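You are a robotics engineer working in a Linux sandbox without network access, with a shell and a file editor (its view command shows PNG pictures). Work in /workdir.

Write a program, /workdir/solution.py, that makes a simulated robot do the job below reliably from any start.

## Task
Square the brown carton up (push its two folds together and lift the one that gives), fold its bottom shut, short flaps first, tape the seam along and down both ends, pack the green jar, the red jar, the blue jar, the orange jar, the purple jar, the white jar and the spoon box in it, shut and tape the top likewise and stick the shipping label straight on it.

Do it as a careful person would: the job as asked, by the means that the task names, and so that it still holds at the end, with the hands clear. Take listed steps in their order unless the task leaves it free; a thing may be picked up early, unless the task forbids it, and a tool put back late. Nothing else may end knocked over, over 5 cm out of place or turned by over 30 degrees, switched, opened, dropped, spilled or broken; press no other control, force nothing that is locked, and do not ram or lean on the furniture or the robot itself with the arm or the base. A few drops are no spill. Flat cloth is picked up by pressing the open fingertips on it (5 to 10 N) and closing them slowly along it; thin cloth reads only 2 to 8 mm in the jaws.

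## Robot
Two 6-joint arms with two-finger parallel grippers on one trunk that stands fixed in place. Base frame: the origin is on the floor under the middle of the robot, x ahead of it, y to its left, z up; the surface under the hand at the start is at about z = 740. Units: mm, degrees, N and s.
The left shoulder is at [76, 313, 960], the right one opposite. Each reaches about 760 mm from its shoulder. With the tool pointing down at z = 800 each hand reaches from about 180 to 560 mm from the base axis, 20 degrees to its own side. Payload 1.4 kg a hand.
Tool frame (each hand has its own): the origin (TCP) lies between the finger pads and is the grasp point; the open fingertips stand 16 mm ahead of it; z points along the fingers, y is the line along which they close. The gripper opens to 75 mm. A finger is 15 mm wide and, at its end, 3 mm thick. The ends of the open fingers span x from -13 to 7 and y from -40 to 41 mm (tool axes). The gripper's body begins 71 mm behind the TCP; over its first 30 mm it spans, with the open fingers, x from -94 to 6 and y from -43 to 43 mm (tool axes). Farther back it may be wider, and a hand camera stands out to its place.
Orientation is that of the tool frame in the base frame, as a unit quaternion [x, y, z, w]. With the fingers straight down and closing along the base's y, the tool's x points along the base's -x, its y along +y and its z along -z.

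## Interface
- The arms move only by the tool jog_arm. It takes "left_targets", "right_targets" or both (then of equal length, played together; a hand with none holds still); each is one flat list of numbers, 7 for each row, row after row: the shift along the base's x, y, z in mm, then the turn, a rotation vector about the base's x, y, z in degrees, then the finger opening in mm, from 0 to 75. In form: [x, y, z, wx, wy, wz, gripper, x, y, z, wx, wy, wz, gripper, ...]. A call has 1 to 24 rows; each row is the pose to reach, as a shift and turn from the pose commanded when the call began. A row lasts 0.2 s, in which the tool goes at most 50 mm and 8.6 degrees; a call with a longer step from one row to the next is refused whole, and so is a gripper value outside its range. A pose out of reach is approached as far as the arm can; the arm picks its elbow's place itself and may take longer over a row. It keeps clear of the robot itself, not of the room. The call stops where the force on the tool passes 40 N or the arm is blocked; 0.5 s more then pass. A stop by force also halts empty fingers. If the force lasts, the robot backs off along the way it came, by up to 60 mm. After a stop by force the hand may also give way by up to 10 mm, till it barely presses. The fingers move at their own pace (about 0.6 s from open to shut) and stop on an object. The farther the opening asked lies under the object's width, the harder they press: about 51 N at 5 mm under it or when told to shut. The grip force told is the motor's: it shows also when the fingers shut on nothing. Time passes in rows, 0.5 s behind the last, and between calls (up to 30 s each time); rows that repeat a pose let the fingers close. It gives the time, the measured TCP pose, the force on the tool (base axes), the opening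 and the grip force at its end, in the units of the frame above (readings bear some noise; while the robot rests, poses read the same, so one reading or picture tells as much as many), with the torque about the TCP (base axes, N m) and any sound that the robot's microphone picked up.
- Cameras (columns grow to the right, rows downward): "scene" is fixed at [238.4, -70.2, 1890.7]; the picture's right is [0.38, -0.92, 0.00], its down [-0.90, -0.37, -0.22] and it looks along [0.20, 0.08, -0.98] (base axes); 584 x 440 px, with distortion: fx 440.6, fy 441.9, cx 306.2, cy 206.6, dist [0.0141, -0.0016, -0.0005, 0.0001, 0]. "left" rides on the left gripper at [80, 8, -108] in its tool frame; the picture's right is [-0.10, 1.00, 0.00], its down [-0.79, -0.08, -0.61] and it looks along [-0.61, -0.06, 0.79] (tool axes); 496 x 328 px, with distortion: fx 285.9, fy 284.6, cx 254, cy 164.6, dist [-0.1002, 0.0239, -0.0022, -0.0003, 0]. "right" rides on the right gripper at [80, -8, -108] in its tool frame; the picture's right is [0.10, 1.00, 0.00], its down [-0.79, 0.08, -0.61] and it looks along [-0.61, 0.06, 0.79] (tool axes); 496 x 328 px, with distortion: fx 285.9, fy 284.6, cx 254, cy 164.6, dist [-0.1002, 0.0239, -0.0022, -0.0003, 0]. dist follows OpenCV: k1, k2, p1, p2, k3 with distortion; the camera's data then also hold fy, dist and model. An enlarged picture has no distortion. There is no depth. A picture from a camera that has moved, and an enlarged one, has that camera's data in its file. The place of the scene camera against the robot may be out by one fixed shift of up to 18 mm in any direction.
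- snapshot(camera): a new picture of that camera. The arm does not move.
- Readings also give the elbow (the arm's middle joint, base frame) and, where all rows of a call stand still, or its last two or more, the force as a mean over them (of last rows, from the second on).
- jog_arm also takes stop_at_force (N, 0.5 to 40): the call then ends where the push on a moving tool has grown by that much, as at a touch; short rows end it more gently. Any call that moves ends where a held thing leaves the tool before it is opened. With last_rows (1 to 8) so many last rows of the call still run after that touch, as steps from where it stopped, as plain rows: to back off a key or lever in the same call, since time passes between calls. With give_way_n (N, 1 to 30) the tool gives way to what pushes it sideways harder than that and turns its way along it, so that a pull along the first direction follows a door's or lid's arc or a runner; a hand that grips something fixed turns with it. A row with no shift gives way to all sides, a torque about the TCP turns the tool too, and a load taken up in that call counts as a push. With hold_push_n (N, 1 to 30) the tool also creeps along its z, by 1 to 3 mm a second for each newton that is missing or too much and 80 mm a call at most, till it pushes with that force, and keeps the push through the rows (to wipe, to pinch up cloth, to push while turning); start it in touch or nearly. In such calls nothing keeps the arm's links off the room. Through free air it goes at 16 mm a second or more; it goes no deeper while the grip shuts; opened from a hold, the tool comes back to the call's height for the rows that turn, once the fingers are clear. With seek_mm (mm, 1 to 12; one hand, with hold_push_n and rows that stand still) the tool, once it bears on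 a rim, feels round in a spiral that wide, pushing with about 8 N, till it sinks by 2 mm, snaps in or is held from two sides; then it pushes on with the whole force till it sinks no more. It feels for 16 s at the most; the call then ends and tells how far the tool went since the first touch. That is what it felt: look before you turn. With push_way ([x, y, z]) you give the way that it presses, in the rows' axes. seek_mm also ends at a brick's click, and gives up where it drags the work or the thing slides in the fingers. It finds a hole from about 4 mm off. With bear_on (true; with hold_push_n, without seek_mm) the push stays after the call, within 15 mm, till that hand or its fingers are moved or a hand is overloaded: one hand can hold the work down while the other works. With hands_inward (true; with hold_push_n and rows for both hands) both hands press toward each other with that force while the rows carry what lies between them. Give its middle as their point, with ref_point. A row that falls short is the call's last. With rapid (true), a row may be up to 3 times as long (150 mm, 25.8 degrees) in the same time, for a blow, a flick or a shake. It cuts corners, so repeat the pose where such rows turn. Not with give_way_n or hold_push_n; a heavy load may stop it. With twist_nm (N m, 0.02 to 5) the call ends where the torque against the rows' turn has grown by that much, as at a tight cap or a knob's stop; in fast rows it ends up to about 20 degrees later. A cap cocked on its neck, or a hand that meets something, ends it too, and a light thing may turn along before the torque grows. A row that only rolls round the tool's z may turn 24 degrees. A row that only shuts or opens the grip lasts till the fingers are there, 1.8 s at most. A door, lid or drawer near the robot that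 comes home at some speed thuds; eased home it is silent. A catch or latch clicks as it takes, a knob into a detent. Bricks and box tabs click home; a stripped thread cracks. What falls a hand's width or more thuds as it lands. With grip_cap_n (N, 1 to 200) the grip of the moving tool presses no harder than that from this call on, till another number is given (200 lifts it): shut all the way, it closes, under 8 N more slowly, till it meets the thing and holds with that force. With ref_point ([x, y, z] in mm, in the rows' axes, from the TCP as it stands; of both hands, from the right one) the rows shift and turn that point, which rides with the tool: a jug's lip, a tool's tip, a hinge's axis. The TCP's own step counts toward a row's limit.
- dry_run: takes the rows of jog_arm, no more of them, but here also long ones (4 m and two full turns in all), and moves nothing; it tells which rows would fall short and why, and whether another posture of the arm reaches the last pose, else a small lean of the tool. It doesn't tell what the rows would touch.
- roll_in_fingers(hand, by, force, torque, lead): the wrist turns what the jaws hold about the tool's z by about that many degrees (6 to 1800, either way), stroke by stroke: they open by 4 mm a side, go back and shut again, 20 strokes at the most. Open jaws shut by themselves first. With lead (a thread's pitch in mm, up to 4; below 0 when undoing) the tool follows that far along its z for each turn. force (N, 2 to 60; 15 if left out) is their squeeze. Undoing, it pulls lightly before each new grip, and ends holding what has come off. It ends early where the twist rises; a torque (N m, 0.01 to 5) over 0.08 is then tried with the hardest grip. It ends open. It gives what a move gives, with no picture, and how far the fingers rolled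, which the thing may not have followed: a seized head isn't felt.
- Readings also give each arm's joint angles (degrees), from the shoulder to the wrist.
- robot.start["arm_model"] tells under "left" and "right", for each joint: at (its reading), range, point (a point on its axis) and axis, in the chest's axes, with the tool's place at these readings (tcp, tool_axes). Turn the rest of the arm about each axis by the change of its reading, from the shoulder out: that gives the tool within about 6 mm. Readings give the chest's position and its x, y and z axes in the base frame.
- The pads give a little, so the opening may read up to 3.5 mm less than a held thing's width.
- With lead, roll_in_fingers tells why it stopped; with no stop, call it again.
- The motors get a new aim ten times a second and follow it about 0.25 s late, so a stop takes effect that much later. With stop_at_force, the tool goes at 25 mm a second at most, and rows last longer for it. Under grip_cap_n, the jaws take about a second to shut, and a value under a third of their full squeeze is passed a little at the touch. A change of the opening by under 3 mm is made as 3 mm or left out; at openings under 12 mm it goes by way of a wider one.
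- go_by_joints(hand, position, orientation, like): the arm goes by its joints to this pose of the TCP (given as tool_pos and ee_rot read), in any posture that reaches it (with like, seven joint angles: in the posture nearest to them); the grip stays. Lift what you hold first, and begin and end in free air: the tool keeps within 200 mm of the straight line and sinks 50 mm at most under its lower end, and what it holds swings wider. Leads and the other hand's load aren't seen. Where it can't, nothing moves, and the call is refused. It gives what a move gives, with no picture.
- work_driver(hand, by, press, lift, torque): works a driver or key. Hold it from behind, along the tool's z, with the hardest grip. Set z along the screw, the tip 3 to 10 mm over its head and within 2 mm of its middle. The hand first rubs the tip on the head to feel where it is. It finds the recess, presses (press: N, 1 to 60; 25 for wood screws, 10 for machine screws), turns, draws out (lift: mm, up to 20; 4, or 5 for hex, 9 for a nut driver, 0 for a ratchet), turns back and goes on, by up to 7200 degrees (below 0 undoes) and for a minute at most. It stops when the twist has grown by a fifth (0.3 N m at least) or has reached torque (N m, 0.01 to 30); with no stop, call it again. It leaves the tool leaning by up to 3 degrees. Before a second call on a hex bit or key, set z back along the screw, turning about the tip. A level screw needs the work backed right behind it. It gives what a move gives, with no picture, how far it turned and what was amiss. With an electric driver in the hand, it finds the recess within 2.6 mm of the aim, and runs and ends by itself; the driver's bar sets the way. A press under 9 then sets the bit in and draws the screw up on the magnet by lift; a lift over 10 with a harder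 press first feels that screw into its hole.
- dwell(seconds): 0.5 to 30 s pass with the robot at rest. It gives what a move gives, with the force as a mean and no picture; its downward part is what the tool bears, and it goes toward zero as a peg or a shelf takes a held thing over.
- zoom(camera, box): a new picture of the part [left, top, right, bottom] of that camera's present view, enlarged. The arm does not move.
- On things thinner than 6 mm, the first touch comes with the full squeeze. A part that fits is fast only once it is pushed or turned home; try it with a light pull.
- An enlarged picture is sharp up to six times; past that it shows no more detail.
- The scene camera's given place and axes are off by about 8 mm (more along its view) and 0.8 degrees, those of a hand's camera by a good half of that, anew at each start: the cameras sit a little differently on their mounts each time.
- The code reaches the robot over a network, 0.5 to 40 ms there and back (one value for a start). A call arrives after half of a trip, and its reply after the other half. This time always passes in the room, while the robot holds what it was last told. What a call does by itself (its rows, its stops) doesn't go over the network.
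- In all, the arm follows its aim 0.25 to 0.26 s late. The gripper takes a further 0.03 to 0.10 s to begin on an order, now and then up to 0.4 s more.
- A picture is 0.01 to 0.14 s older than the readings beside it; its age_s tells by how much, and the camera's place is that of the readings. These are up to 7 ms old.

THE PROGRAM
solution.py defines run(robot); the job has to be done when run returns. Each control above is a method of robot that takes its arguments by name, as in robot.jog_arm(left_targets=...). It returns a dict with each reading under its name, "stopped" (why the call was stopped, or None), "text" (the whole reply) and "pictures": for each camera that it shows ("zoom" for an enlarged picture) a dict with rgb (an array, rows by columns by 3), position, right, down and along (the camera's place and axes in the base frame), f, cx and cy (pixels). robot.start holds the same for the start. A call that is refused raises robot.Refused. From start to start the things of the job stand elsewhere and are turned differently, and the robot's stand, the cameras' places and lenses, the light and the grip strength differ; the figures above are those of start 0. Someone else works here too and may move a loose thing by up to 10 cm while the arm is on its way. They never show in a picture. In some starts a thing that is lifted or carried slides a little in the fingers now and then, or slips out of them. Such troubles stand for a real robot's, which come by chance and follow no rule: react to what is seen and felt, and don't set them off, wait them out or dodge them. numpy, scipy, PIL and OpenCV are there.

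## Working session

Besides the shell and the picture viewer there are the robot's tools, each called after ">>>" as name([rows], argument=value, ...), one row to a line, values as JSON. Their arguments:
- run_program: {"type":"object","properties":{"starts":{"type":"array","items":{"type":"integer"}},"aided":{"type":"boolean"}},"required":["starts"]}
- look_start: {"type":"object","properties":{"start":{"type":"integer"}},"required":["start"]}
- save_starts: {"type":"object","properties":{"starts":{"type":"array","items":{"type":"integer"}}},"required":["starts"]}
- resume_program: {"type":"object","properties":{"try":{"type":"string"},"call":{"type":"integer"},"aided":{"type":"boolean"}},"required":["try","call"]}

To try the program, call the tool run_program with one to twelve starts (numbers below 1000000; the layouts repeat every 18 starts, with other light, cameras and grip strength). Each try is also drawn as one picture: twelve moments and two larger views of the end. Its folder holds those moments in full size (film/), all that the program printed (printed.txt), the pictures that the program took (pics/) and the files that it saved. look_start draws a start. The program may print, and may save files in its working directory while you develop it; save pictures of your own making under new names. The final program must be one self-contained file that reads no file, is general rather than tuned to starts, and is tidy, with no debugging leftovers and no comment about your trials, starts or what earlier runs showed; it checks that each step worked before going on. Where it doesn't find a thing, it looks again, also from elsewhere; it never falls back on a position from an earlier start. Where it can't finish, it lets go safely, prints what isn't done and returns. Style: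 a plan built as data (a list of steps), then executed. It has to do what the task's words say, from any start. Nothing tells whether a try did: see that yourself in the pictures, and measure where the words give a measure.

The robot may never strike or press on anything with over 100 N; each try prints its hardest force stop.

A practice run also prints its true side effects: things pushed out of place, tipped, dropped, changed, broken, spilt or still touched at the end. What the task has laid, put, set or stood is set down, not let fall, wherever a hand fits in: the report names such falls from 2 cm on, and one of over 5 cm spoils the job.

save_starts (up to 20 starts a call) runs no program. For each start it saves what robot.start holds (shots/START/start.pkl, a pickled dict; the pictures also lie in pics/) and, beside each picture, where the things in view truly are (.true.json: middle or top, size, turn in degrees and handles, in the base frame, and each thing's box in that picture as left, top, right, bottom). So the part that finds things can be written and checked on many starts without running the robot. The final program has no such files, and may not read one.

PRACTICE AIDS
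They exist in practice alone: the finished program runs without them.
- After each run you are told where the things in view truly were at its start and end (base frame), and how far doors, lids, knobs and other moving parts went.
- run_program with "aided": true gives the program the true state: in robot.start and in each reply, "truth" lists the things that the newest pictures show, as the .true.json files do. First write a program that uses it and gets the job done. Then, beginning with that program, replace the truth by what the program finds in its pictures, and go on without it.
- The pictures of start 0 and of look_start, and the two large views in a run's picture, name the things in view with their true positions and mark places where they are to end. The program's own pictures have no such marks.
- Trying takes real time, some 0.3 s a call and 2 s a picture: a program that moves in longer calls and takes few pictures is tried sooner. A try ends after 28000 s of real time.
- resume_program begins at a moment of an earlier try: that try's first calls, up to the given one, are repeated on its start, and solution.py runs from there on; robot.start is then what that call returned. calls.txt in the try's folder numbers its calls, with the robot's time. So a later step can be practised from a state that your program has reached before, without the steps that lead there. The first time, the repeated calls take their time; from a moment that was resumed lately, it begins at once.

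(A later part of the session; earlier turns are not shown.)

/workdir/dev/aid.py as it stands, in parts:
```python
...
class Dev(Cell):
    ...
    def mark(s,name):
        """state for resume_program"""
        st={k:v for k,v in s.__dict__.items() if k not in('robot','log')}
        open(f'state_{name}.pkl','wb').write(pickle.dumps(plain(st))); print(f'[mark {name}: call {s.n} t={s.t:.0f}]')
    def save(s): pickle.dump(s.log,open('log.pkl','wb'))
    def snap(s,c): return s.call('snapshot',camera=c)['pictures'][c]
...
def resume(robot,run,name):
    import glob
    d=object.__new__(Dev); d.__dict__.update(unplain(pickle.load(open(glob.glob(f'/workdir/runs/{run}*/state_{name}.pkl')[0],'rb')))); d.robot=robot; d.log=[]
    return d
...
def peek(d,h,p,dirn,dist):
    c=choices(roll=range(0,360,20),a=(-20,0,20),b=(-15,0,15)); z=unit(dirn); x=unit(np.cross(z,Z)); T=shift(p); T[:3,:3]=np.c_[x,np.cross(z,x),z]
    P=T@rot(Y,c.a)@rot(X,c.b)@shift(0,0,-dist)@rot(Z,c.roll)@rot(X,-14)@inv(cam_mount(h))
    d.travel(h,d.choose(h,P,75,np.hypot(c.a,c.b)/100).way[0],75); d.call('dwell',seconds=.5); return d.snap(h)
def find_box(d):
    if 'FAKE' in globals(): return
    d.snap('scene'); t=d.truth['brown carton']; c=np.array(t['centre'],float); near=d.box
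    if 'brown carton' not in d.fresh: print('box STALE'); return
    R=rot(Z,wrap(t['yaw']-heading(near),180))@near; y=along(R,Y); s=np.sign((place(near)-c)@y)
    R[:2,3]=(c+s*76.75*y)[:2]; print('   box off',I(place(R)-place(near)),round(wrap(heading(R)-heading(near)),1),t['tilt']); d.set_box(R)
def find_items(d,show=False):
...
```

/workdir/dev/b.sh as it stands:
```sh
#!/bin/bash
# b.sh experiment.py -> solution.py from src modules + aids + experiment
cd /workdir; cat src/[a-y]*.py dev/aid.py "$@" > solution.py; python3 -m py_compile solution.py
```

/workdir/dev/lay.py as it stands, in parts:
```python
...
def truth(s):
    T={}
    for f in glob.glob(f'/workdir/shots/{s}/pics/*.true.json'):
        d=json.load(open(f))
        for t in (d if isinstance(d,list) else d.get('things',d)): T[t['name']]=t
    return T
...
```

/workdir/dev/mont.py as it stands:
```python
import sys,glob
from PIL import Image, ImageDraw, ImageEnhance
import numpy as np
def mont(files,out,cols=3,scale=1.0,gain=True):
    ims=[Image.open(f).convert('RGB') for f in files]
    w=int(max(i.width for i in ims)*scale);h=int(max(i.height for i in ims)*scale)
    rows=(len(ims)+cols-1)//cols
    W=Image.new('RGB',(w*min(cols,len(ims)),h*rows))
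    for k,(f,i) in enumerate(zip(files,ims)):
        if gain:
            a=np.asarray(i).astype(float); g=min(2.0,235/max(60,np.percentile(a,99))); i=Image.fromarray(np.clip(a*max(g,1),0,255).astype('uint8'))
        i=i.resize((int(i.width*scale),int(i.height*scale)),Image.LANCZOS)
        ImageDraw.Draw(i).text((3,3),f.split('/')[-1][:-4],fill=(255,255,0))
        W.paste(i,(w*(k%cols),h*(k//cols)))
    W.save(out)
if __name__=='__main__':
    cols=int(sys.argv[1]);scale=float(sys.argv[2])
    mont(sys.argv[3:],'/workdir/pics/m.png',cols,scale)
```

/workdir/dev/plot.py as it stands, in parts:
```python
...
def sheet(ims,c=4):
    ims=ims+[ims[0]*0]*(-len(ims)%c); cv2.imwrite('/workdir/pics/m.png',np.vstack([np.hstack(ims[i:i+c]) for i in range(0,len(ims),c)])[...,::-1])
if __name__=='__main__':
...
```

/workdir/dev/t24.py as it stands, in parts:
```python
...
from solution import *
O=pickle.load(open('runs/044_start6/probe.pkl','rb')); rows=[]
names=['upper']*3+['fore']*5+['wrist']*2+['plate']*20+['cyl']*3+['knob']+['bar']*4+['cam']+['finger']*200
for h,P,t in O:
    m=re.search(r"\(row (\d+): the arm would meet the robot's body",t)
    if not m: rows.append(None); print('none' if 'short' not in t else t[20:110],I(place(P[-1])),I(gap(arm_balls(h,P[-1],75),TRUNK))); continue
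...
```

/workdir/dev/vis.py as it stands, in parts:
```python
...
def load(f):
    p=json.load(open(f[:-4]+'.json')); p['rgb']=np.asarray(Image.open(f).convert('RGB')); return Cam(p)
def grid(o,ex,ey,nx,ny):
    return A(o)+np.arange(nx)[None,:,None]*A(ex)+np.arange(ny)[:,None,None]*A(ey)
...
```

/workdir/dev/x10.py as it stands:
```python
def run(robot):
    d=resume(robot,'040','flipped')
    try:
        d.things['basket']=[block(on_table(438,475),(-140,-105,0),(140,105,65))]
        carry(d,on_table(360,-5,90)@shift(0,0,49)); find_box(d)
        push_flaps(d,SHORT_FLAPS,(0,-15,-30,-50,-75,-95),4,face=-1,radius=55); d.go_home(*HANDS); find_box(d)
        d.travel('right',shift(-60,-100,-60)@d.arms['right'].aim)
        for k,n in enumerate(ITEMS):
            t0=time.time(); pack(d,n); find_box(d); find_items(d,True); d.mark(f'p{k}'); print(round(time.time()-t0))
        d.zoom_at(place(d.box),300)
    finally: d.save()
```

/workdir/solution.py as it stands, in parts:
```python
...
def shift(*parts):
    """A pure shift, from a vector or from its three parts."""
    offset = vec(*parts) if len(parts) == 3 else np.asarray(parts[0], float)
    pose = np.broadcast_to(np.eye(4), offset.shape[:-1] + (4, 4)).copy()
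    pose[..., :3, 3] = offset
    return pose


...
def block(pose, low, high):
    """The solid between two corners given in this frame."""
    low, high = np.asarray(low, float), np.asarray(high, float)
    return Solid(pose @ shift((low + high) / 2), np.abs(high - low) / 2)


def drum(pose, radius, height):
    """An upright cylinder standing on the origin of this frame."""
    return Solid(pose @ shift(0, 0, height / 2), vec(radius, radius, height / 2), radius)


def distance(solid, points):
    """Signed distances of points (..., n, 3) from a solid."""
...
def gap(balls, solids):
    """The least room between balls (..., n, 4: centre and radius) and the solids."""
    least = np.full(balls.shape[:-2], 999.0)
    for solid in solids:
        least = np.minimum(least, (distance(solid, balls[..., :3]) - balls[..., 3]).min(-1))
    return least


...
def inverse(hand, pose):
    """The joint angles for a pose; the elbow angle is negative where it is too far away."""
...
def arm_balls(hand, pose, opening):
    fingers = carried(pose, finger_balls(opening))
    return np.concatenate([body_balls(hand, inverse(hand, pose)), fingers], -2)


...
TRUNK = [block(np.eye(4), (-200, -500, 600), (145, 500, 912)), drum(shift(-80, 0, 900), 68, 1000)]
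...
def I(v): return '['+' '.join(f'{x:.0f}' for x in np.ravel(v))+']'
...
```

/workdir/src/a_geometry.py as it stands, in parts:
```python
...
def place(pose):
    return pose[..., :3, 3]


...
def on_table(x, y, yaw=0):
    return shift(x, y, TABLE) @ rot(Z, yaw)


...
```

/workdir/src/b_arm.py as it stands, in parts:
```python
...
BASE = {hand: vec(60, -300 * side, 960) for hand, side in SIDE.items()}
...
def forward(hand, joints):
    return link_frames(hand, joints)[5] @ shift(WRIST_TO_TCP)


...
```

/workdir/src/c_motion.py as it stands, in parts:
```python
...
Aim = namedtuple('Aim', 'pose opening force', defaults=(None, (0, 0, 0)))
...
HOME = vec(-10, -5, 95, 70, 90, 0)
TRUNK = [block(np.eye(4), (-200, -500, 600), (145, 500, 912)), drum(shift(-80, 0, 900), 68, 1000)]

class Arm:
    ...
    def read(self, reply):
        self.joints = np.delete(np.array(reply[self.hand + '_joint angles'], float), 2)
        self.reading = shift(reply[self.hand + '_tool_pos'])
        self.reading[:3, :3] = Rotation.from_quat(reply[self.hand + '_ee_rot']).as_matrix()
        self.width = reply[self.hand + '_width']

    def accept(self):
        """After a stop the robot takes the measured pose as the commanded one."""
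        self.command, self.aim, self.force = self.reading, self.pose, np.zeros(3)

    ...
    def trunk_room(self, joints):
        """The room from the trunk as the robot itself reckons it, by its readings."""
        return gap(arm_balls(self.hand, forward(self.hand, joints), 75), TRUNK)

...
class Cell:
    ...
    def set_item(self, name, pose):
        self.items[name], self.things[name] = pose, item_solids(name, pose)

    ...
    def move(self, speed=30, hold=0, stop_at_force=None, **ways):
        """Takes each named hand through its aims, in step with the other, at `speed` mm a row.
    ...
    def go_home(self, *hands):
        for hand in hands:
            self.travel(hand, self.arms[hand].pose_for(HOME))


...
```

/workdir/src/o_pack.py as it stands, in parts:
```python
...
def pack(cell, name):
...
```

View /workdir/start0/pics/000_scene.png

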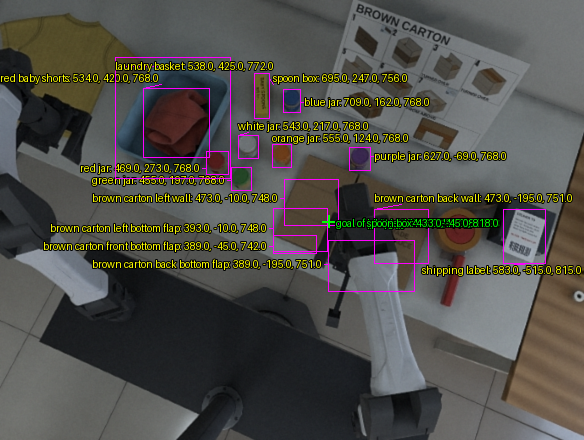

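```bash
cd /workdir; cat > dev/t25.py <<'E'
import sys,pickle,time; sys.path.insert(0,'/workdir')
from solution import *
import matplotlib; matplotlib.use('Agg'); import matplotlib.pyplot as plt
O=pickle.load(open('runs/044_start6/probe.pkl','rb')); D=[]
names=np.array(['upper']*3+['fore']*5+['wrist']*2+['plate']*20+['cyl']*3+['knob']+['bar']*4+['cam']+['finger']*200)
for h,P,t in O:
    if 'other arm' in t: continue
    m=re.search(r"\(row (\d+): the arm would meet the robot's body",t)
    if not m:
        if 'short' not in t: D.append((h,P[-1],None))
        continue
    k=int(m[1])-1
    if k<4: continue
    D.append((h,P[k-1],P[k]))
pickle.dump(D,open('/tmp/D.pkl','wb'))
fig,ax=plt.subplots(2,2,figsize=(15,9))
for h,A,Bd in D:
    B=arm_balls(h,A,75); dd=distance(TRUNK[0],B[:,:3])-B[:,3]; j=dd.argmin(); n=names[j]
    p=B[j,:3]-B[j,3]*X; r=0 if n=='finger' else 1
    c='g' if Bd is None else 'r'
    ax[r,0].plot(abs(p[1]),p[0],c+('o' if n in('finger','cam') else 'x')); ax[r,1].plot(p[0],p[2],c+('o' if n in('finger','cam') else 'x'))
for a in ax.ravel(): a.grid()
plt.tight_layout(); plt.savefig('pics/m.png',dpi=70)
E
python3 dev/t25.py 2>&1 | tail -3
```

```text
    import matplotlib; matplotlib.use('Agg'); import matplotlib.pyplot as plt
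    ^^^^^^^^^^^^^^^^^
ModuleNotFoundError: No module named 'matplotlib'
```

```bash
cd /workdir; cat > dev/t25.py <<'E'
import sys,pickle,time; sys.path.insert(0,'/workdir')
from solution import *
O=pickle.load(open('runs/044_start6/probe.pkl','rb')); D=[]
names=np.array(['upper']*3+['fore']*5+['wrist']*2+['plate']*20+['cyl']*3+['knob']+['bar']*4+['cam']+['finger']*200)
for h,P,t in O:
    if 'other arm' in t: continue
    m=re.search(r"\(row (\d+): the arm would meet the robot's body",t)
    if not m:
        if 'short' not in t: D.append((h,P[-1],None))
        continue
    k=int(m[1])-1
    if k<4: continue
    D.append((h,P[k-1],P[k]))
pickle.dump(D,open('/tmp/D.pkl','wb'))
im=np.full((700,1200,3),255,np.uint8)
for r in (0,1):
    cv2.line(im,(0,r*350+250-90),(560,r*350+250-90),(0,0,0)); cv2.rectangle(im,(700,r*350+350-212),(700+290,r*350+350),(0,0,0))
for h,A,Bd in D:
    B=arm_balls(h,A,75); dd=distance(TRUNK[0],B[:,:3])-B[:,3]; j=dd.argmin(); n=names[j]
    p=B[j,:3]-B[j,3]*X; r=0 if n=='finger' else 1
    c=(0,160,0) if Bd is None else (0,0,255)
    for q in ((abs(p[1]),r*350+250-(p[0]-100)*2),(700+p[0]*2,r*350+350-(p[2]-700))):
        cv2.circle(im,tuple(int(x) for x in q),4,c,-1 if n in('finger','cam') else 1)
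cv2.imwrite('pics/m.png',im)
E
python3 dev/t25.py 2>&1 | tail -3
```

```text
(no output)
```

View /workdir/pics/m.png

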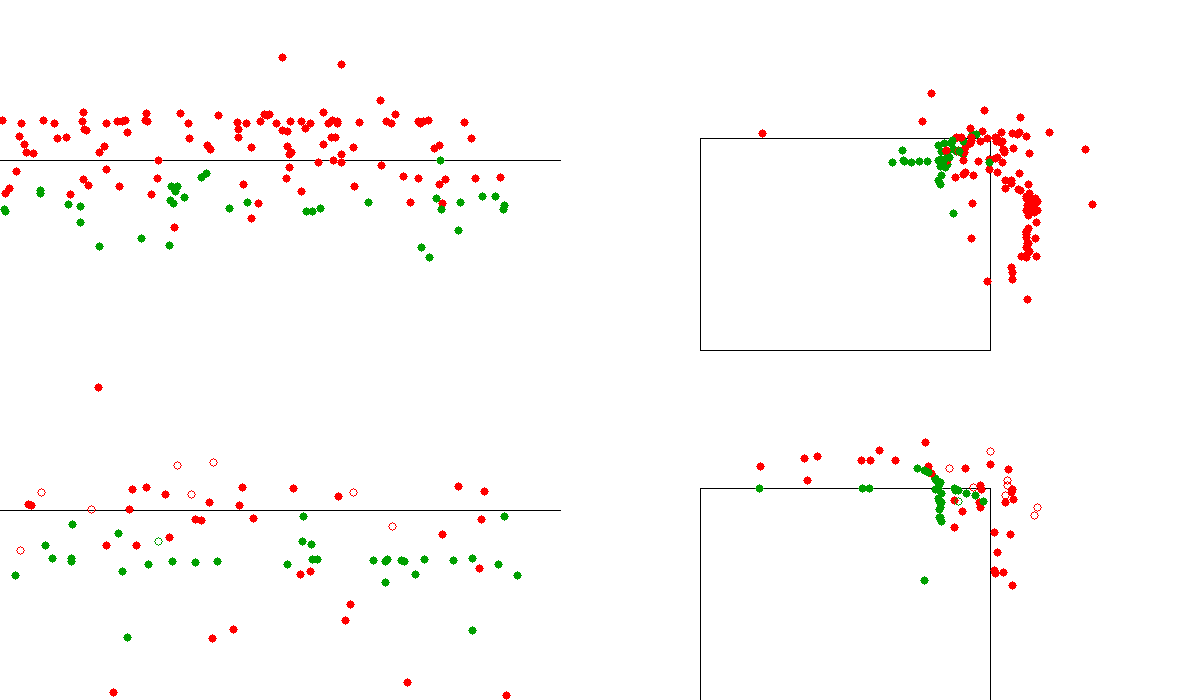

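```bash
cd /workdir; cat > dev/t26.py <<'E'
import sys,pickle,time; sys.path.insert(0,'/workdir')
from solution import *
from scipy.optimize import differential_evolution
D=pickle.load(open('/tmp/D.pkl','rb'))
names=np.array(['upper']*3+['fore']*5+['wrist']*2+['plate']*20+['cyl']*3+['knob']+['bar']*4+['cam']+['finger']*200)
A=np.array([arm_balls(h,a,75) for h,a,b in D])[:,3:]; B=np.array([arm_balls(h,a if b is None else b,75) for h,a,b in D])[:,3:]; stop=np.array([b is not None for h,a,b in D]); names=names[3:3+A.shape[1]]
def sol(p):
    return [block(np.eye(4),(-200,-600,p[1]),(p[0],600,p[2]))]+[drum(shift(60,s*300,800),p[3],p[4]-800) for s in(1,-1)]+[drum(shift(-80,0,900),68,1000)]
def g(Bs,p):
    Bs=Bs.copy(); Bs[:,names=='cam',3]+=p[6]; Bs[:,names=='plate',3]+=p[7]; return gap(Bs,sol(p))-p[5]
def res(p):
    return np.maximum(0,-g(A,p))-np.where(stop,np.maximum(0,g(B,p)),0)
from scipy.optimize import minimize
bestp=None
for t in range(4):
    p0=np.array([150,820,860,60,1000,15,0,0.])+np.random.randn(8)*8*(t>0)
    r=minimize(lambda p:np.sqrt(1+res(p)**2).sum(),p0,method='Powell',options=dict(maxfev=700)); print(r.fun,r.x)
    if bestp is None or r.fun<bestp.fun: bestp=r
p=bestp.x; e=res(p); print(np.percentile(e,[0,2,10,50,90,98,100]))
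for i in np.argsort(-abs(e))[:10]:
    dd=np.min([distance(s,A[i,:,:3]) for s in sol(p)],0)-A[i,:,3]; j=dd.argmin(); print(round(e[i]),stop[i],names[j],I(A[i,j]),D[i][0],I(inverse(D[i][0],D[i][1])))
E
timeout 500 python3 dev/t26.py 2>&1 | tail -22
```

```text
538.3273896215835 [ 156.1  797.1  850.5   54.1 1008.2    7.6  -12.     0.7]
545.4831214607104 [ 152.2  799.2  848.4   50.5 1003.2   11.6  -12.6    1.5]
519.3638486934055 [ 165.8  799.4  856.8   62.3 1015.7   -2.   -11.9    2.2]
540.1338112420115 [ 154.2  798.1  850.3   52.4 1004.5    9.4  -12.6    1.5]
[-13.7  -6.4  -1.7   0.    1.4  18.5  31.8]
32 False finger [129 505 834 10] left [-66 28 123 48 86 65]
30 False cam [136 518 820 24] left [-52 16 142 25 49 -84]
27 False finger [134 496 831 3] left [-56 3 137 37 94 1]
26 True finger [142 -474 833 4] right [-36 1 148 31 106 -13]
20 True finger [148 501 847 12] left [-51 37 116 61 93 70]
15 False cam [114 317 992 24] left [28 -24 145 52 84 -20]
-14 True cam [43 275 1044 24] left [77 -36 136 64 88 9]
12 False finger [135 452 844 2] left [-43 0 136 52 124 90]
12 True finger [98 262 1012 10] left [53 -48 133 83 109 82]
11 True cam [40 242 1004 24] left [95 -34 140 48 102 10]
```

```bash
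cd /workdir; python3 - <<'E'
s=open('src/c_motion.py').read()
s=s.replace("TRUNK = [block(np.eye(4), (-200, -500, 600), (145, 500, 912)), drum(shift(-80, 0, 900), 68, 1000)]",
"TRUNK = [block(np.eye(4), (-200, -490, 780), (156, 490, 856)), drum(shift(-80, 0, 850), 68, 1000)]\nMOUNTS = [drum(shift(base - 110 * Z), 56, 162) for base in BASE.values()]")
s=s.replace("return gap(arm_balls(self.hand, forward(self.hand, joints), 75), TRUNK)","return gap(arm_balls(self.hand, forward(self.hand, joints), 75)[..., 3:, :], TRUNK + MOUNTS) - 14")
open('src/c_motion.py','w').write(s)
s=open('dev/x10.py').read()
s=s.replace("        d.things['basket']","        d.things['robot']=TRUNK; d.things['basket']")
open('dev/x10.py','w').write(s)
E
dev/b.sh dev/x10.py && timeout 500 python3 dev/fake.py 6 2>&1 | grep -v '^\[' | tail -40
```

```text
     lw=90 rw=90 bbf=90 lbf=90 rbf=90 fbf=90 [464 -10 787] y-90 t90
     lw=90 rw=90 bbf=90 lbf=90 rbf=90 fbf=90 [464 -10 787] y-90 t90
     lw=90 rw=90 bbf=90 lbf=90 rbf=90 fbf=90 [464 -10 787] y-90 t90
     lw=90 rw=90 bbf=90 lbf=90 rbf=90 fbf=90 [464 -10 787] y-90 t90
green jar [('l', 24, 0, 1.8), ('r', 24, 0, 1.8), ('l', 16, 0, 1.8), ('l', 8, 0, 1.7), ('r', 16, 0, 1.5), ('r', 0, 0, 1.3)] -inf
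move green jar left Hold(lean=63, offset=0, depth=7.5) 0.91 1.43 [524 194 792]
left Hold(lean=24, offset=0, depth=10) 2.21 1.79

8
red jar [('l', 24, 0, 1.8), ('r', 24, 0, 1.8), ('l', 16, 0, 1.8), ('l', 8, 0, 1.7), ('l', 0, 0, 1.6), ('r', 16, 0, 1.5)] 3.759045075965695
left Hold(lean=0, offset=0, depth=10) 2.17 1.59

2
blue jar [('r', 24, 0, 1.8), ('r', 16, 0, 1.8), ('r', 8, 0, 1.7), ('l', 8, 0, 1.7), ('r', 0, 0, 1.4), ('l', 0, 0, 1.2)] 3.2307509498798184
left Hold(lean=0, offset=0, depth=10) 2.02 1.21

2
orange jar [('r', 24, 0, 1.8), ('r', 16, 0, 1.8), ('r', 8, 0, 1.7), ('l', 8, 0, 1.7), ('r', 0, 0, 1.4), ('l', -8, 0, 1.3)] 3.9217170644833703
left Hold(lean=8, offset=0, depth=10) 2.18 1.75

1
purple jar [('r', 16, 0, 1.8), ('l', 16, 0, 1.8), ('r', -8, 0, 1.8), ('l', 24, 0, 1.8), ('r', 8, 0, 1.7), ('l', 8, 0, 1.7)] 3.807751321036285
left Hold(lean=24, offset=0, depth=10) 2.05 1.76

1
white jar [('r', 16, 0, 1.8), ('l', 16, 0, 1.8), ('l', 24, 0, 1.8), ('r', 8, 0, 1.7), ('l', 8, 0, 1.7), ('r', -8, 0, 1.4)] 4.002500255079056
left Hold(lean=16, offset=0, depth=10) 2.23 1.77

1
spoon box [('l', -8, 44, 1.1), ('r', -8, 44, 1.0)] -inf
move spoon box left Hold(lean=0, offset=35, depth=13) 1.88 2.21 [405 280 767]
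left Hold(lean=-8, offset=44, depth=6) 2.19 1.09

2
```

>>> resume_program(try="040_start6", call=241, aided=true)

```text
start 6: the program crashed; ended at 659 s after 118 calls; force stops 0; side effects: none; picture: runs/045_start6/film.png
truly, at the start (base frame, mm): brown carton middle [373.0, 5.0, 742.0], turned -90.0 degrees; green jar middle [244.0, 161.0, 768.0], turned 162.0 degrees; brown carton inside top [333.0, 5.0, 818.0], turned -90.0 degrees; red jar middle [242.0, 236.0, 768.0], turned 97.0 degrees; blue jar middle [449.0, 180.0, 768.0], turned 134.0 degrees; orange jar middle [317.0, 239.0, 768.0], turned -89.0 degrees; purple jar middle [575.0, 93.0, 768.0], turned -171.0 degrees; white jar middle [446.0, 279.0, 768.0], turned -28.0 degrees; spoon box middle [600.0, 204.0, 756.0], turned 100.0 degrees; shipping label middle [483.0, -465.0, 815.0], turned -90.0 degrees; brown carton front bottom flap middle [289.0, 5.0, 742.0], turned to 0.0 degrees (shut 90.0, open 0.0); brown carton left bottom flap middle [293.0, 40.0, 748.0], turned to 0.0 degrees (shut 90.0, open 0.0); brown carton back bottom flap middle [289.0, -145.0, 751.0], turned to 0.0 degrees (shut 90.0, open 0.0); brown carton left wall middle [373.0, 40.0, 748.0], turned to 2.0 degrees (shut 90.0, open 0.0); brown carton back wall middle [373.0, -145.0, 751.0], turned to 178.0 degrees (shut 90.0, open 0.0); brown carton right bottom flap middle [293.0, -180.0, 744.0], turned to -0.0 degrees (shut 90.0, open 0.0)
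truly, at the end (base frame, mm): brown carton middle [428.0, -18.0, 787.0], turned -95.0 degrees; green jar middle [326.0, 77.0, 775.0], turned 151.0 degrees; brown carton inside top [352.0, -11.0, 748.0], turned -95.0 degrees; red jar middle [386.0, 68.0, 775.0], turned -49.0 degrees; blue jar middle [318.0, 26.0, 775.0], turned -5.0 degrees; orange jar middle [381.0, 21.0, 775.0], turned 131.0 degrees; purple jar middle [317.0, -21.0, 771.0], turned 149.0 degrees; white jar middle [378.0, -27.0, 773.0], turned -93.0 degrees; shipping label middle [483.0, -465.0, 815.0], turned -90.0 degrees; brown carton left top flap middle [363.0, 130.0, 853.0], turned to -50.7 degrees (shut 90.0, open 0.0); brown carton left wall middle [361.0, 100.0, 787.0], turned to 89.6 degrees (shut 90.0, open 0.0); brown carton left bottom flap middle [358.0, 62.0, 745.0], turned to 89.8 degrees (shut 90.0, open 0.0); brown carton front bottom flap middle [390.0, -14.0, 742.0], turned to 90.1 degrees (shut 90.0, open 0.0); brown carton back bottom flap middle [313.0, -8.0, 742.0], turned to 90.0 degrees (shut 90.0, open 0.0); brown carton back wall middle [275.0, -5.0, 787.0], turned to 90.4 degrees (shut 90.0, open 0.0); red tape gun middle [375.0, -319.0, 769.0], turned 42.0 degrees
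truly, parts that move: brown carton front bottom flap turns from 90 (shut) to 0 (open) degrees: 0 at the start, 0 to 90.2 on the way, 90.1 at the end; brown carton left bottom flap turns from 90 (shut) to 0 (open) degrees: 0 at the start, 0 to 90 on the way, 89.8 at the end; brown carton back bottom flap turns from 90 (shut) to 0 (open) degrees: 0 at the start, 0 to 90.2 on the way, 90 at the end; brown carton left wall turns from 90 (shut) to 0 (open) degrees: 2 at the start, 2 to 89.6 on the way, 89.6 at the end; brown carton back wall turns from 90 (shut) to 0 (open) degrees: 178 at the start, 90.4 to 178 on the way, 90.4 at the end; brown carton right bottom flap turns from 90 (shut) to 0 (open) degrees: -0 at the start, -0 to -0 on the way, -0 at the end; brown carton right wall turns from 90 (shut) to 0 (open) degrees: 89.6 at the start, 89.6 to 89.6 on the way, 89.6 at the end; brown carton right top flap turns from 90 (shut) to 0 (open) degrees: -0 at the start, -94.7 to -0 on the way, -49.8 at the end
8345426
left Hold(lean=24, offset=0, depth=10) 2.05 1.75
[324] gripped |L p[578 90 779] e[1 -0 0] F[ 0.4 -0.4 -0.9] w45
[327] down |L p[336 -49 830] e[1 -1 2] F[ 0.4 -1.3 -3.7] w45
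[328] slid |L p[326 -24 787] e[2 -3 2] F[ 0.2 -1.  -3.7] w45
   box off [-3 -2 0] -1.0 90
   green jar [87 33 -14] 0 [747.0, 803.0]   red jar [82 -27 -14] 0 [747.0, 803.0]   blue jar [33 36 -14] 3 [746.0, 804.0]   orange jar [30 -26 -15] 8 [742.0, 807.0]   purple jar [-12 24 -18] 0 [743.0, 800.0]
[mark p4: call 333 t=605]
27
white jar [('r', 16, 0, 1.6), ('l', 16, 0, 1.6), ('r', 8, 0, 1.6), ('l', 24, 0, 1.6), ('l', 8, 0, 1.6), ('r', 0, 0, 1.4)] 3.851520410734949
left Hold(lean=16, offset=0, depth=10) 2.23 1.62
[336] gripped |L p[449 278 779] e[1 0 0] F[ 0.3 -0.2 -1.3] w45
[339] down |L p[366 -65 829] e[1 0 2] F[ 0.5 -0.7 -3.1] w45
[340] slid |L p[377 -27 787] e[1 -1 2] F[ 0.6 -0.8 -4.6] w45
   box off [2 0 0] 0.0 90
   green jar [86 33 -14] 0 [747.0, 803.0]   red jar [82 -27 -14] 0 [747.0, 803.0]   blue jar [34 37 -14] 2 [746.0, 804.0]   orange jar [35 -27 -14] 1 [747.0, 804.0]   purple jar [-13 34 -18] 0 [743.0, 799.0]   white jar [-13 -28 -16] 5 [743.0, 803.0]
[mark p5: call 345 t=632]
27
spoon box [('r', -8, 44, 1.2), ('l', -8, 44, 1.0)] -inf
move spoon box left Hold(lean=0, offset=-35, depth=13) 1.87 2.22 [475 250 767]
[348] gripped |L p[596 238 754] e[1 -1 3] F[ 2.  -1.  -4.6] w33
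[351] down |L p[476 250 798] e[1 0 2] F[-0.1 -0.2 -3.6] w33
[352] slid |L p[476 250 756] e[1 -0 5] F[-0.3 -0.4 -8.8] w33
left Hold(lean=-8, offset=44, depth=6) 2.19 1.04
[359] gripped |L p[396 250 759] e[1 -0 1] F[-0.4 -0.2 -2.6] w0
Traceback (most recent call last):
  File "solution.py", line 1269, in run
    t0=time.time(); pack(d,n); find_box(d); find_items(d,True); d.mark(f'p{k}'); print(round(time.time()-t0))
                    ~~~~^^^^^
  File "solution.py", line 1143, in pack
    take_item(cell, hand, name, hold, take)
    ~~~~~~~~~^^^^^^^^^^^^^^^^^^^^^^^^^^^^^^
  File "solution.py", line 1085, in take_item
    expect(abs(width - item_width(name)) < 6, f'the hand missed the {name}')
    ~~~~~~^^^^^^^^^^^^^^^^^^^^^^^^^^^^^^^^^^^^^^^^^^^^^^^^^^^^^^^^^^^^^^^^^^
  File "solution.py", line 24, in expect
    raise Trouble(otherwise)
<run_path>.Trouble: the hand missed the spoon box
```

```bash
cd /workdir; grep -v '^\[' runs/045_start6/printed.txt | head -50 | cut -c1-220; ls runs/045_start6/film runs/045_start6/pics | tail -30 | tr '\n' ' '
```

```text
     lw=90 rw=90 bbf=90? lbf=90 rbf=90? fbf=90? [457 -7 798] y-90 t90
     lw=90 rw=90 bbf=90? lbf=90 rbf=90? fbf=90? [437 -4 798] y-90 t90
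     lw=90 rw=90 bbf=90 lbf=90 rbf=90? fbf=90? [437 -4 798] y-90 t90
box STALE
     lw=90 rw=90 bbf=90? lbf=90 rbf=90? fbf=90? ltf=-96 rtf=-95 [437 -4 798] y-90 t90
   box off [-1 0 0] 0.0 90
green jar [('l', 24, 0, 1.8), ('r', 24, 0, 1.8), ('l', 16, 0, 1.8), ('l', 8, 0, 1.7), ('r', 16, 0, 1.5), ('r', 0, 0, 1.3)] -inf
move green jar left Hold(lean=63, offset=0, depth=7.5) 0.86 1.43 [524 194 792]
left Hold(lean=24, offset=0, depth=10) 2.21 1.79
   box off [-4 -1 0] 0.0 90
   green jar [86 24 -14] 0 [747.0, 803.0]
56
red jar [('l', 24, 0, 1.7), ('r', 24, 0, 1.7), ('l', 16, 0, 1.7), ('l', 8, 0, 1.6), ('l', 0, 0, 1.5), ('r', 16, 0, 1.4)] 3.641508885637922
left Hold(lean=0, offset=0, depth=10) 2.16 1.48
   box off [1 0 0] -1.0 90
   green jar [85 33 -14] 0 [747.0, 803.0]   red jar [80 -27 -14] 0 [747.0, 803.0]
27
blue jar [('r', 24, 0, 1.8), ('r', 16, 0, 1.8), ('r', 8, 0, 1.8), ('l', 8, 0, 1.7), ('r', 0, 0, 1.4), ('l', 0, 0, 1.2)] 3.375288964111903
left Hold(lean=0, offset=0, depth=10) 2.14 1.24
   box off [-7 -4 0] -3.0 90
   green jar [86 32 -14] 0 [747.0, 803.0]   red jar [80 -28 -14] 0 [747.0, 803.0]   blue jar [30 25 -14] 9 [743.0, 806.0]
26
orange jar [('r', 24, 0, 1.7), ('r', 16, 0, 1.7), ('r', 8, 0, 1.7), ('l', 8, 0, 1.7), ('r', 0, 0, 1.4), ('l', -8, 0, 1.3)] 3.8508267313728344
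left Hold(lean=8, offset=0, depth=10) 2.19 1.66
   box off [3 0 0] 0.0 90
   green jar [86 32 -14] 0 [747.0, 803.0]   red jar [81 -27 -14] 0 [747.0, 803.0]   blue jar [28 34 -15] 8 [743.0, 806.0]   orange jar [30 -26 -15] 8 [742.0, 807.0]
28
purple jar [('r', 16, 0, 1.8), ('r', -8, 0, 1.8), ('l', 16, 0, 1.8), ('r', 8, 0, 1.8), ('l', 24, 0, 1.8), ('l', 8, 0, 1.7)] 3.80302528345426
left Hold(lean=24, offset=0, depth=10) 2.05 1.75
   box off [-3 -2 0] -1.0 90
   green jar [87 33 -14] 0 [747.0, 803.0]   red jar [82 -27 -14] 0 [747.0, 803.0]   blue jar [33 36 -14] 3 [746.0, 804.0]   orange jar [30 -26 -15] 8 [742.0, 807.0]   purple jar [-12 24 -18] 0 [743.0, 800.0]
27
white jar [('r', 16, 0, 1.6), ('l', 16, 0, 1.6), ('r', 8, 0, 1.6), ('l', 24, 0, 1.6), ('l', 8, 0, 1.6), ('r', 0, 0, 1.4)] 3.851520410734949
left Hold(lean=16, offset=0, depth=10) 2.23 1.62
   box off [2 0 0] 0.0 90
   green jar [86 33 -14] 0 [747.0, 803.0]   red jar [82 -27 -14] 0 [747.0, 803.0]   blue jar [34 37 -14] 2 [746.0, 804.0]   orange jar [35 -27 -14] 1 [747.0, 804.0]   purple jar [-13 34 -18] 0 [743.0, 799.0]   white jar 
27
spoon box [('r', -8, 44, 1.2), ('l', -8, 44, 1.0)] -inf
move spoon box left Hold(lean=0, offset=-35, depth=13) 1.87 2.22 [475 250 767]
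left Hold(lean=-8, offset=44, depth=6) 2.19 1.04
Traceback (most recent call last):
  File "solution.py", line 1269, in run
    t0=time.time(); pack(d,n); find_box(d); find_items(d,True); d.mark(f'p{k}'); print(round(time.time()-t0))
                    ~~~~^^^^^
  File "solution.py", line 1143, in pack
    take_item(cell, hand, name, hold, take)
311_scene.json 311_scene.png 324_scene.json 324_scene.png 335_scene.json 335_scene.png 336_scene.json 336_scene.png 348_scene.json 348_scene.png 349_scene.json 349_scene.png 362_scene.json 362_scene.png 363_scene.json 363_scene.png 375_scene.json 375_scene.png 376_scene.json 376_scene.png 387_scene.json 387_scene.png 388_scene.json 388_scene.png 399_scene.json 399_scene.png 400_scene.json 400_scene.png 411_scene.json 411_scene.png 
```

View /workdir/runs/045_start6/film.png

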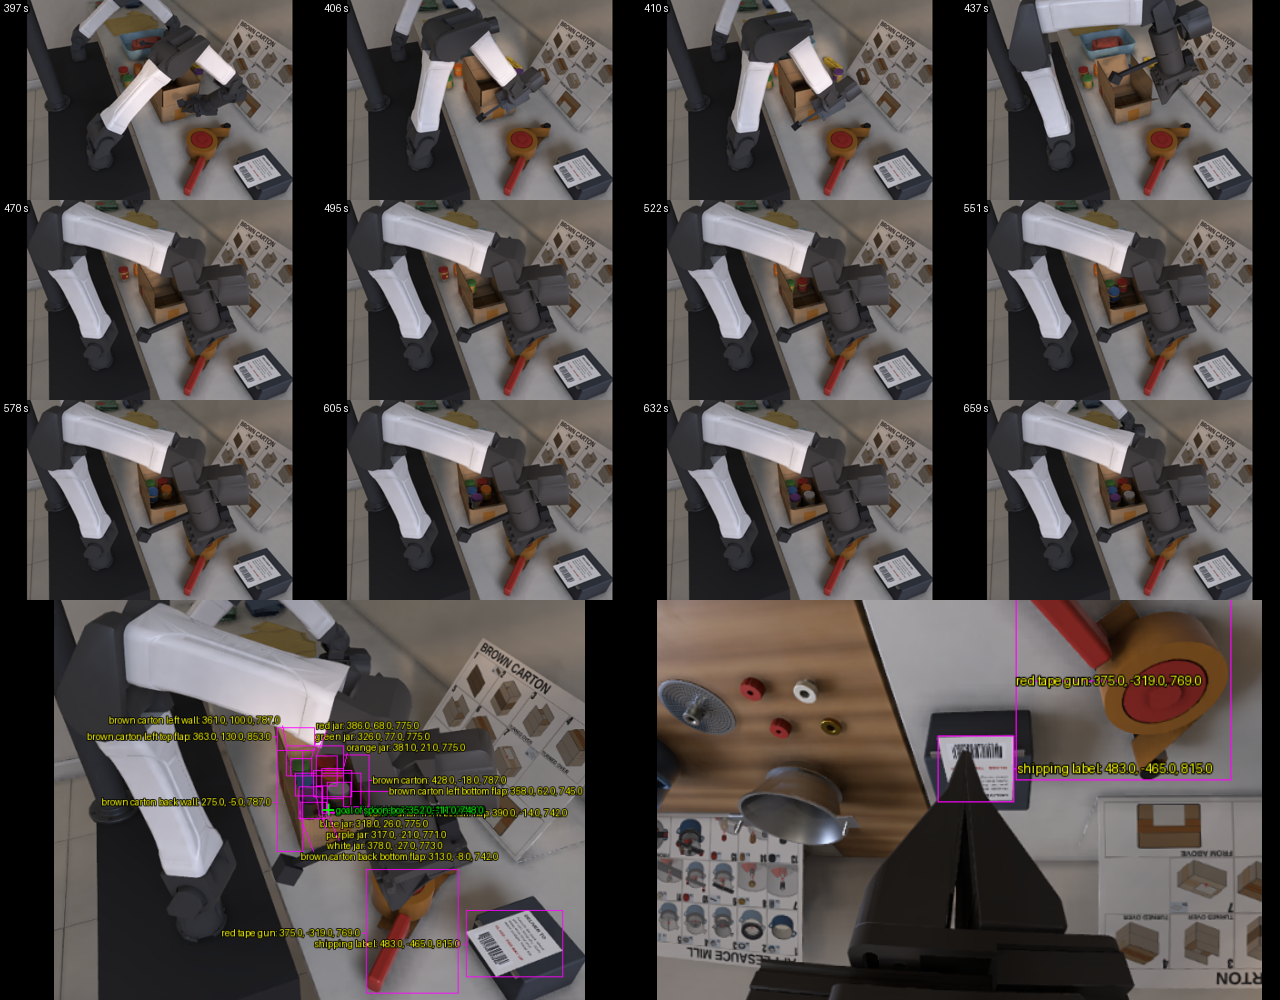

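```bash
cd /workdir; python3 - <<'E'
import pickle
L=pickle.load(open('runs/045_start6/log.pkl','rb'))
for r in L[-16:]:
    print(r['n'],r['control'],[round(x) for x in r['left_tool_pos']],r['left_width'],[(t['centre'],t['yaw'],t['tilt']) for t in r.get('truth',[]) if t['name']=='spoon box'])
E
python3 dev/mont.py 2 1 runs/045_start6/pics/400_scene.png runs/045_start6/pics/411_scene.png
```

```text
Traceback (most recent call last):
  File "<stdin>", line 4, in <module>
KeyError: 'left_tool_pos'
```

View /workdir/pics/m.png

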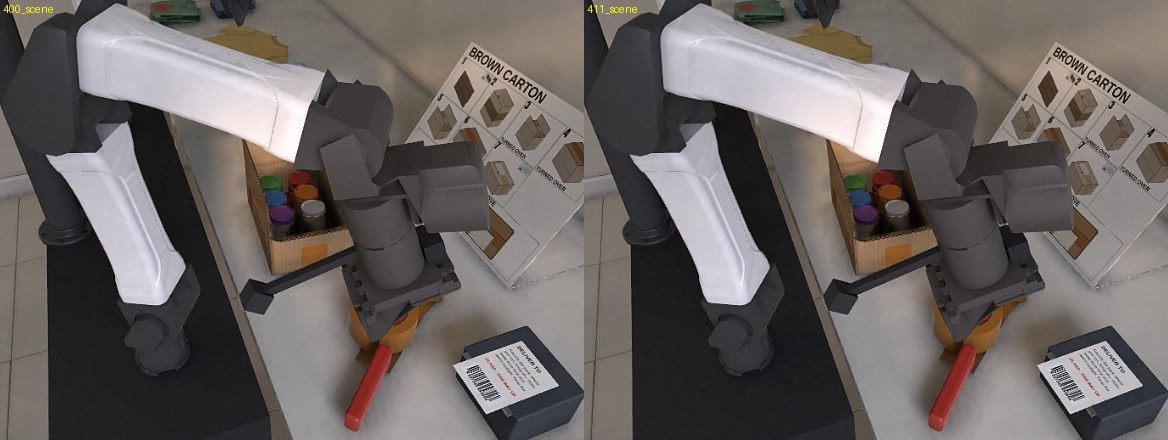

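```bash
cd /workdir; tail -22 runs/045_start6/calls.txt | cut -c1-120; grep -n "mark\|^\[35\|^\[34" runs/045_start6/printed.txt | cut -c1-200
```

```text
338 617.9 s jog_arm
339 621.1 s jog_arm
340 623.4 s jog_arm
341 624.7 s jog_arm
342 628.1 s jog_arm
343 631.6 s jog_arm
344 631.6 s snapshot
345 631.7 s snapshot
346 636.2 s jog_arm
347 638.1 s jog_arm
348 639.9 s jog_arm
349 641.6 s jog_arm
350 645.1 s jog_arm
351 646.5 s jog_arm
352 648.4 s jog_arm
353 649.7 s jog_arm
354 651.5 s jog_arm
355 653.8 s jog_arm
356 653.8 s snapshot
357 655.8 s jog_arm
358 657.7 s jog_arm
359 659.5 s jog_arm
23:[mark p0: call 283 t=495]
32:[mark p1: call 295 t=522]
41:[mark p2: call 308 t=551]
50:[mark p3: call 321 t=578]
59:[mark p4: call 333 t=605]
65:[340] slid |L p[377 -27 787] e[1 -1 2] F[ 0.6 -0.8 -4.6] w45
68:[mark p5: call 345 t=632]
72:[348] gripped |L p[596 238 754] e[1 -1 3] F[ 2.  -1.  -4.6] w33
73:[351] down |L p[476 250 798] e[1 0 2] F[-0.1 -0.2 -3.6] w33
74:[352] slid |L p[476 250 756] e[1 -0 5] F[-0.3 -0.4 -8.8] w33
76:[359] gripped |L p[396 250 759] e[1 -0 1] F[-0.4 -0.2 -2.6] w0
83:    t0=time.time(); pack(d,n); find_box(d); find_items(d,True); d.mark(f'p{k}'); print(round(time.time()-t0))
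```

```bash
cd /workdir; cat > dev/x12.py <<'E'
def run(robot):
    d=resume(robot,'045','p5')
    for a in d.arms.values():
        a.read(robot.start); a.accept()
    d.arms['left'].opening=75
    d.move(left=Aim(shift(0,0,120)@d.arms['left'].aim,75)); d.snap('left'); print(d.truth['spoon box'],d.fresh)
E
dev/b.sh dev/x12.py
```

```text
(no output)
```

>>> resume_program(try="045_start6", call=358, aided=true)

```text
start 6: the program ran to its end; ended at 659 s after 2 calls; force stops 0; side effects: none; picture: runs/046_start6/film.png
truly, at the start (base frame, mm): brown carton middle [373.0, 5.0, 742.0], turned -90.0 degrees; green jar middle [244.0, 161.0, 768.0], turned 162.0 degrees; brown carton inside top [333.0, 5.0, 818.0], turned -90.0 degrees; red jar middle [242.0, 236.0, 768.0], turned 97.0 degrees; blue jar middle [449.0, 180.0, 768.0], turned 134.0 degrees; orange jar middle [317.0, 239.0, 768.0], turned -89.0 degrees; purple jar middle [575.0, 93.0, 768.0], turned -171.0 degrees; white jar middle [446.0, 279.0, 768.0], turned -28.0 degrees; spoon box middle [600.0, 204.0, 756.0], turned 100.0 degrees; shipping label middle [483.0, -465.0, 815.0], turned -90.0 degrees; brown carton front bottom flap middle [289.0, 5.0, 742.0], turned to 0.0 degrees (shut 90.0, open 0.0); brown carton left bottom flap middle [293.0, 40.0, 748.0], turned to 0.0 degrees (shut 90.0, open 0.0); brown carton back bottom flap middle [289.0, -145.0, 751.0], turned to 0.0 degrees (shut 90.0, open 0.0); brown carton left wall middle [373.0, 40.0, 748.0], turned to 2.0 degrees (shut 90.0, open 0.0); brown carton back wall middle [373.0, -145.0, 751.0], turned to 178.0 degrees (shut 90.0, open 0.0); brown carton right bottom flap middle [293.0, -180.0, 744.0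], turned to -0.0 degrees (shut 90.0, open 0.0)
truly, at the end (base frame, mm): brown carton middle [428.0, -18.0, 787.0], turned -95.0 degrees; green jar middle [326.0, 77.0, 775.0], turned 151.0 degrees; brown carton inside top [352.0, -11.0, 748.0], turned -95.0 degrees; red jar middle [386.0, 68.0, 775.0], turned -49.0 degrees; blue jar middle [318.0, 26.0, 775.0], turned -5.0 degrees; orange jar middle [381.0, 21.0, 775.0], turned 131.0 degrees; purple jar middle [317.0, -21.0, 771.0], turned 149.0 degrees; white jar middle [378.0, -27.0, 773.0], turned -93.0 degrees; spoon box middle [490.0, 287.0, 756.0], turned 0.0 degrees; shipping label middle [483.0, -465.0, 815.0], turned -90.0 degrees; brown carton left top flap middle [363.0, 130.0, 853.0], turned to -50.7 degrees (shut 90.0, open 0.0); brown carton left wall middle [361.0, 100.0, 787.0], turned to 89.6 degrees (shut 90.0, open 0.0); brown carton left bottom flap middle [358.0, 62.0, 745.0], turned to 89.8 degrees (shut 90.0, open 0.0); red baby shorts middle [434.0, 470.0, 768.0], its own corners (two of the hem, then the upper outer ends) [[416.0, 415.0, 745.0], [380.0, 486.0, 745.0], [438.0, 509.0, 745.0], [470.0, 514.0, 746.0]], the middle of its top edge [425.0, 547.0, 773.0], 33% lying open; laundry basket middle [438.0, 475.0, 772.0], turned -90.0 degrees; brown carton front top flap middle [429.0, -18.0, 871.0], turned to -1.5 degrees (shut 90.0, open 0.0)
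truly, parts that move: brown carton front bottom flap turns from 90 (shut) to 0 (open) degrees: 0 at the start, 0 to 0 on the way, 0 at the end; brown carton left bottom flap turns from 90 (shut) to 0 (open) degrees: 0 at the start, 0 to 90 on the way, 89.8 at the end; brown carton back bottom flap turns from 90 (shut) to 0 (open) degrees: 0 at the start, 0 to 90.2 on the way, 90 at the end; brown carton left wall turns from 90 (shut) to 0 (open) degrees: 2 at the start, 2 to 89.6 on the way, 89.6 at the end; brown carton back wall turns from 90 (shut) to 0 (open) degrees: 178 at the start, 90.4 to 178 on the way, 90.4 at the end; brown carton right bottom flap turns from 90 (shut) to 0 (open) degrees: -0 at the start, -0 to -0 on the way, -0 at the end; brown carton right wall turns from 90 (shut) to 0 (open) degrees: 89.6 at the start, 89.6 to 89.6 on the way, 89.6 at the end; brown carton right top flap turns from 90 (shut) to 0 (open) degrees: -0 at the start, -94.7 to -0 on the way, -49.8 at the end
{'name': 'spoon box', 'centre': [490.0, 287.0, 756.0], 'size': [115.0, 34.0, 32.0], 'yaw': 0.0, 'tilt': 0, 'foot_top_z': [740.0, 772.0]} {'brown carton', 'red jar', 'shipping label', 'brown carton left top flap', 'red baby shorts', 'purple jar', 'laundry basket', 'brown carton front top flap', 'red tape gun', 'orange jar', 'brown carton left wall', 'spoon box', 'brown carton inside', 'brown carton back top flap', 'brown carton left bottom flap', 'green jar'}
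```

```bash
cd /workdir; cat > dev/x12.py <<'E'
def run(robot):
    d=resume(robot,'045','p5')
    for a in d.arms.values():
        a.read(robot.start); a.accept()
    d.arms['left'].opening=75
    try:
        d.set_item('spoon box',on_table(490,287,0)); d.truth['spoon box'].update(centre=[490,287,756],yaw=0)
        pack(d,'spoon box'); d.go_home('right'); find_box(d); peek(d,'left',place(d.box),(0.2,-.3,-1),330); find_items(d,True); print(d.truth['spoon box']); d.go_home('left'); d.mark('packed')
    finally: d.save()
E
dev/b.sh dev/x12.py; cat runs/046_start6/calls.txt | tail -2
```

```text
359 659.0 s jog_arm
360 659.1 s snapshot
```

>>> resume_program(try="046_start6", call=360, aided=true)

```text
start 6: the program ran to its end; ended at 694 s after 18 calls; force stops 0; side effects: none; picture: runs/047_start6/film.png
truly, at the start (base frame, mm): brown carton middle [373.0, 5.0, 742.0], turned -90.0 degrees; green jar middle [244.0, 161.0, 768.0], turned 162.0 degrees; brown carton inside top [333.0, 5.0, 818.0], turned -90.0 degrees; red jar middle [242.0, 236.0, 768.0], turned 97.0 degrees; blue jar middle [449.0, 180.0, 768.0], turned 134.0 degrees; orange jar middle [317.0, 239.0, 768.0], turned -89.0 degrees; purple jar middle [575.0, 93.0, 768.0], turned -171.0 degrees; white jar middle [446.0, 279.0, 768.0], turned -28.0 degrees; spoon box middle [600.0, 204.0, 756.0], turned 100.0 degrees; shipping label middle [483.0, -465.0, 815.0], turned -90.0 degrees; brown carton front bottom flap middle [289.0, 5.0, 742.0], turned to 0.0 degrees (shut 90.0, open 0.0); brown carton left bottom flap middle [293.0, 40.0, 748.0], turned to 0.0 degrees (shut 90.0, open 0.0); brown carton back bottom flap middle [289.0, -145.0, 751.0], turned to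 0.0 degrees (shut 90.0, open 0.0); brown carton left wall middle [373.0, 40.0, 748.0], turned to 2.0 degrees (shut 90.0, open 0.0); brown carton back wall middle [373.0, -145.0, 751.0], turned to 178.0 degrees (shut 90.0, open 0.0); brown carton right bottom flap middle [293.0, -180.0, 744.0], turned to -0.0 degrees (shut 90.0, open 0.0)
truly, at the end (base frame, mm): brown carton middle [428.0, -18.0, 787.0], turned -95.0 degrees; green jar middle [326.0, 77.0, 775.0], turned 151.0 degrees; brown carton inside top [352.0, -11.0, 748.0], turned -95.0 degrees; red jar middle [386.0, 68.0, 775.0], turned -49.0 degrees; blue jar middle [318.0, 26.0, 775.0], turned -5.0 degrees; orange jar middle [381.0, 21.0, 775.0], turned 131.0 degrees; purple jar middle [317.0, -21.0, 771.0], turned 149.0 degrees; white jar middle [378.0, -27.0, 773.0], turned -93.0 degrees; spoon box middle [346.0, -84.0, 763.0], turned -6.0 degrees; shipping label middle [483.0, -465.0, 815.0], turned -90.0 degrees; brown carton right top flap middle [340.0, -152.0, 854.0], turned to -49.8 degrees (shut 90.0, open 0.0); red tape gun middle [375.0, -319.0, 769.0], turned 42.0 degrees; brown carton left top flap middle [363.0, 130.0, 853.0], turned to -50.7 degrees (shut 90.0, open 0.0); red baby shorts middle [434.0, 470.0, 768.0], its own corners (two of the hem, then the upper outer ends) [[416.0, 415.0, 745.0], [380.0, 486.0, 745.0], [438.0, 509.0, 745.0], [470.0, 514.0, 746.0]], the middle of its top edge [425.0, 547.0, 773.0], 33% lying open; laundry basket middle [438.0, 475.0, 772.0], turned -90.0 degrees; label feeder middle [509.0, -465.0, 777.0], turned -90.0 degrees
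truly, parts that move: brown carton front bottom flap turns from 90 (shut) to 0 (open) degrees: 0 at the start, 0 to 90.1 on the way, 90.1 at the end; brown carton left bottom flap turns from 90 (shut) to 0 (open) degrees: 0 at the start, 0 to 89.8 on the way, 89.8 at the end; brown carton back bottom flap turns from 90 (shut) to 0 (open) degrees: 0 at the start, 0 to 90 on the way, 90 at the end; brown carton left wall turns from 90 (shut) to 0 (open) degrees: 2 at the start, 2 to 89.6 on the way, 89.6 at the end; brown carton back wall turns from 90 (shut) to 0 (open) degrees: 178 at the start, 90.4 to 178 on the way, 90.4 at the end; brown carton right bottom flap turns from 90 (shut) to 0 (open) degrees: -0 at the start, -0 to -0 on the way, -0 at the end; brown carton left top flap turns from 90 (shut) to 0 (open) degrees: -50.7 at the start, -50.7 to -50.7 on the way, -50.7 at the end; brown carton front top flap turns from 90 (shut) to 0 (open) degrees: -1.5 at the start, -1.5 to -1.5 on the way, -1.5 at the end
spoon box [('r', -8, 44, 1.2), ('l', -8, 44, 1.0)] 3.174319864214749
left Hold(lean=-8, offset=44, depth=6) 2.14 1.04
[348] gripped |L p[446 287 759] e[1 -0 1] F[-0.5  0.2 -1.6] w29
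[352] down |L p[299 -89 809] e[-0 -1 2] F[-0.7 -0.2 -3.2] w29
[353] slid |L p[300 -76 771] e[-0 -1 2] F[-0.2  0.  -1.9] w29
   box off [0 0 0] 0.0 90
   green jar [86 33 -14] 0 [747.0, 803.0]   red jar [82 -27 -14] 0 [747.0, 803.0]   blue jar [34 37 -14] 2 [746.0, 804.0]   orange jar [35 -27 -14] 0 [747.0, 804.0]   purple jar [-13 34 -18] 0 [743.0, 799.0]   white jar [-13 -28 -16] 5 [743.0, 803.0]   spoon box [-73 -1 -26] 0 [747.0, 779.0]
{'name': 'spoon box', 'centre': [346.0, -84.0, 763.0], 'size': [115.0, 34.0, 32.0], 'yaw': -6.0, 'tilt': 0, 'foot_top_z': [747.0, 779.0]}
[mark packed: call 363 t=694]
```

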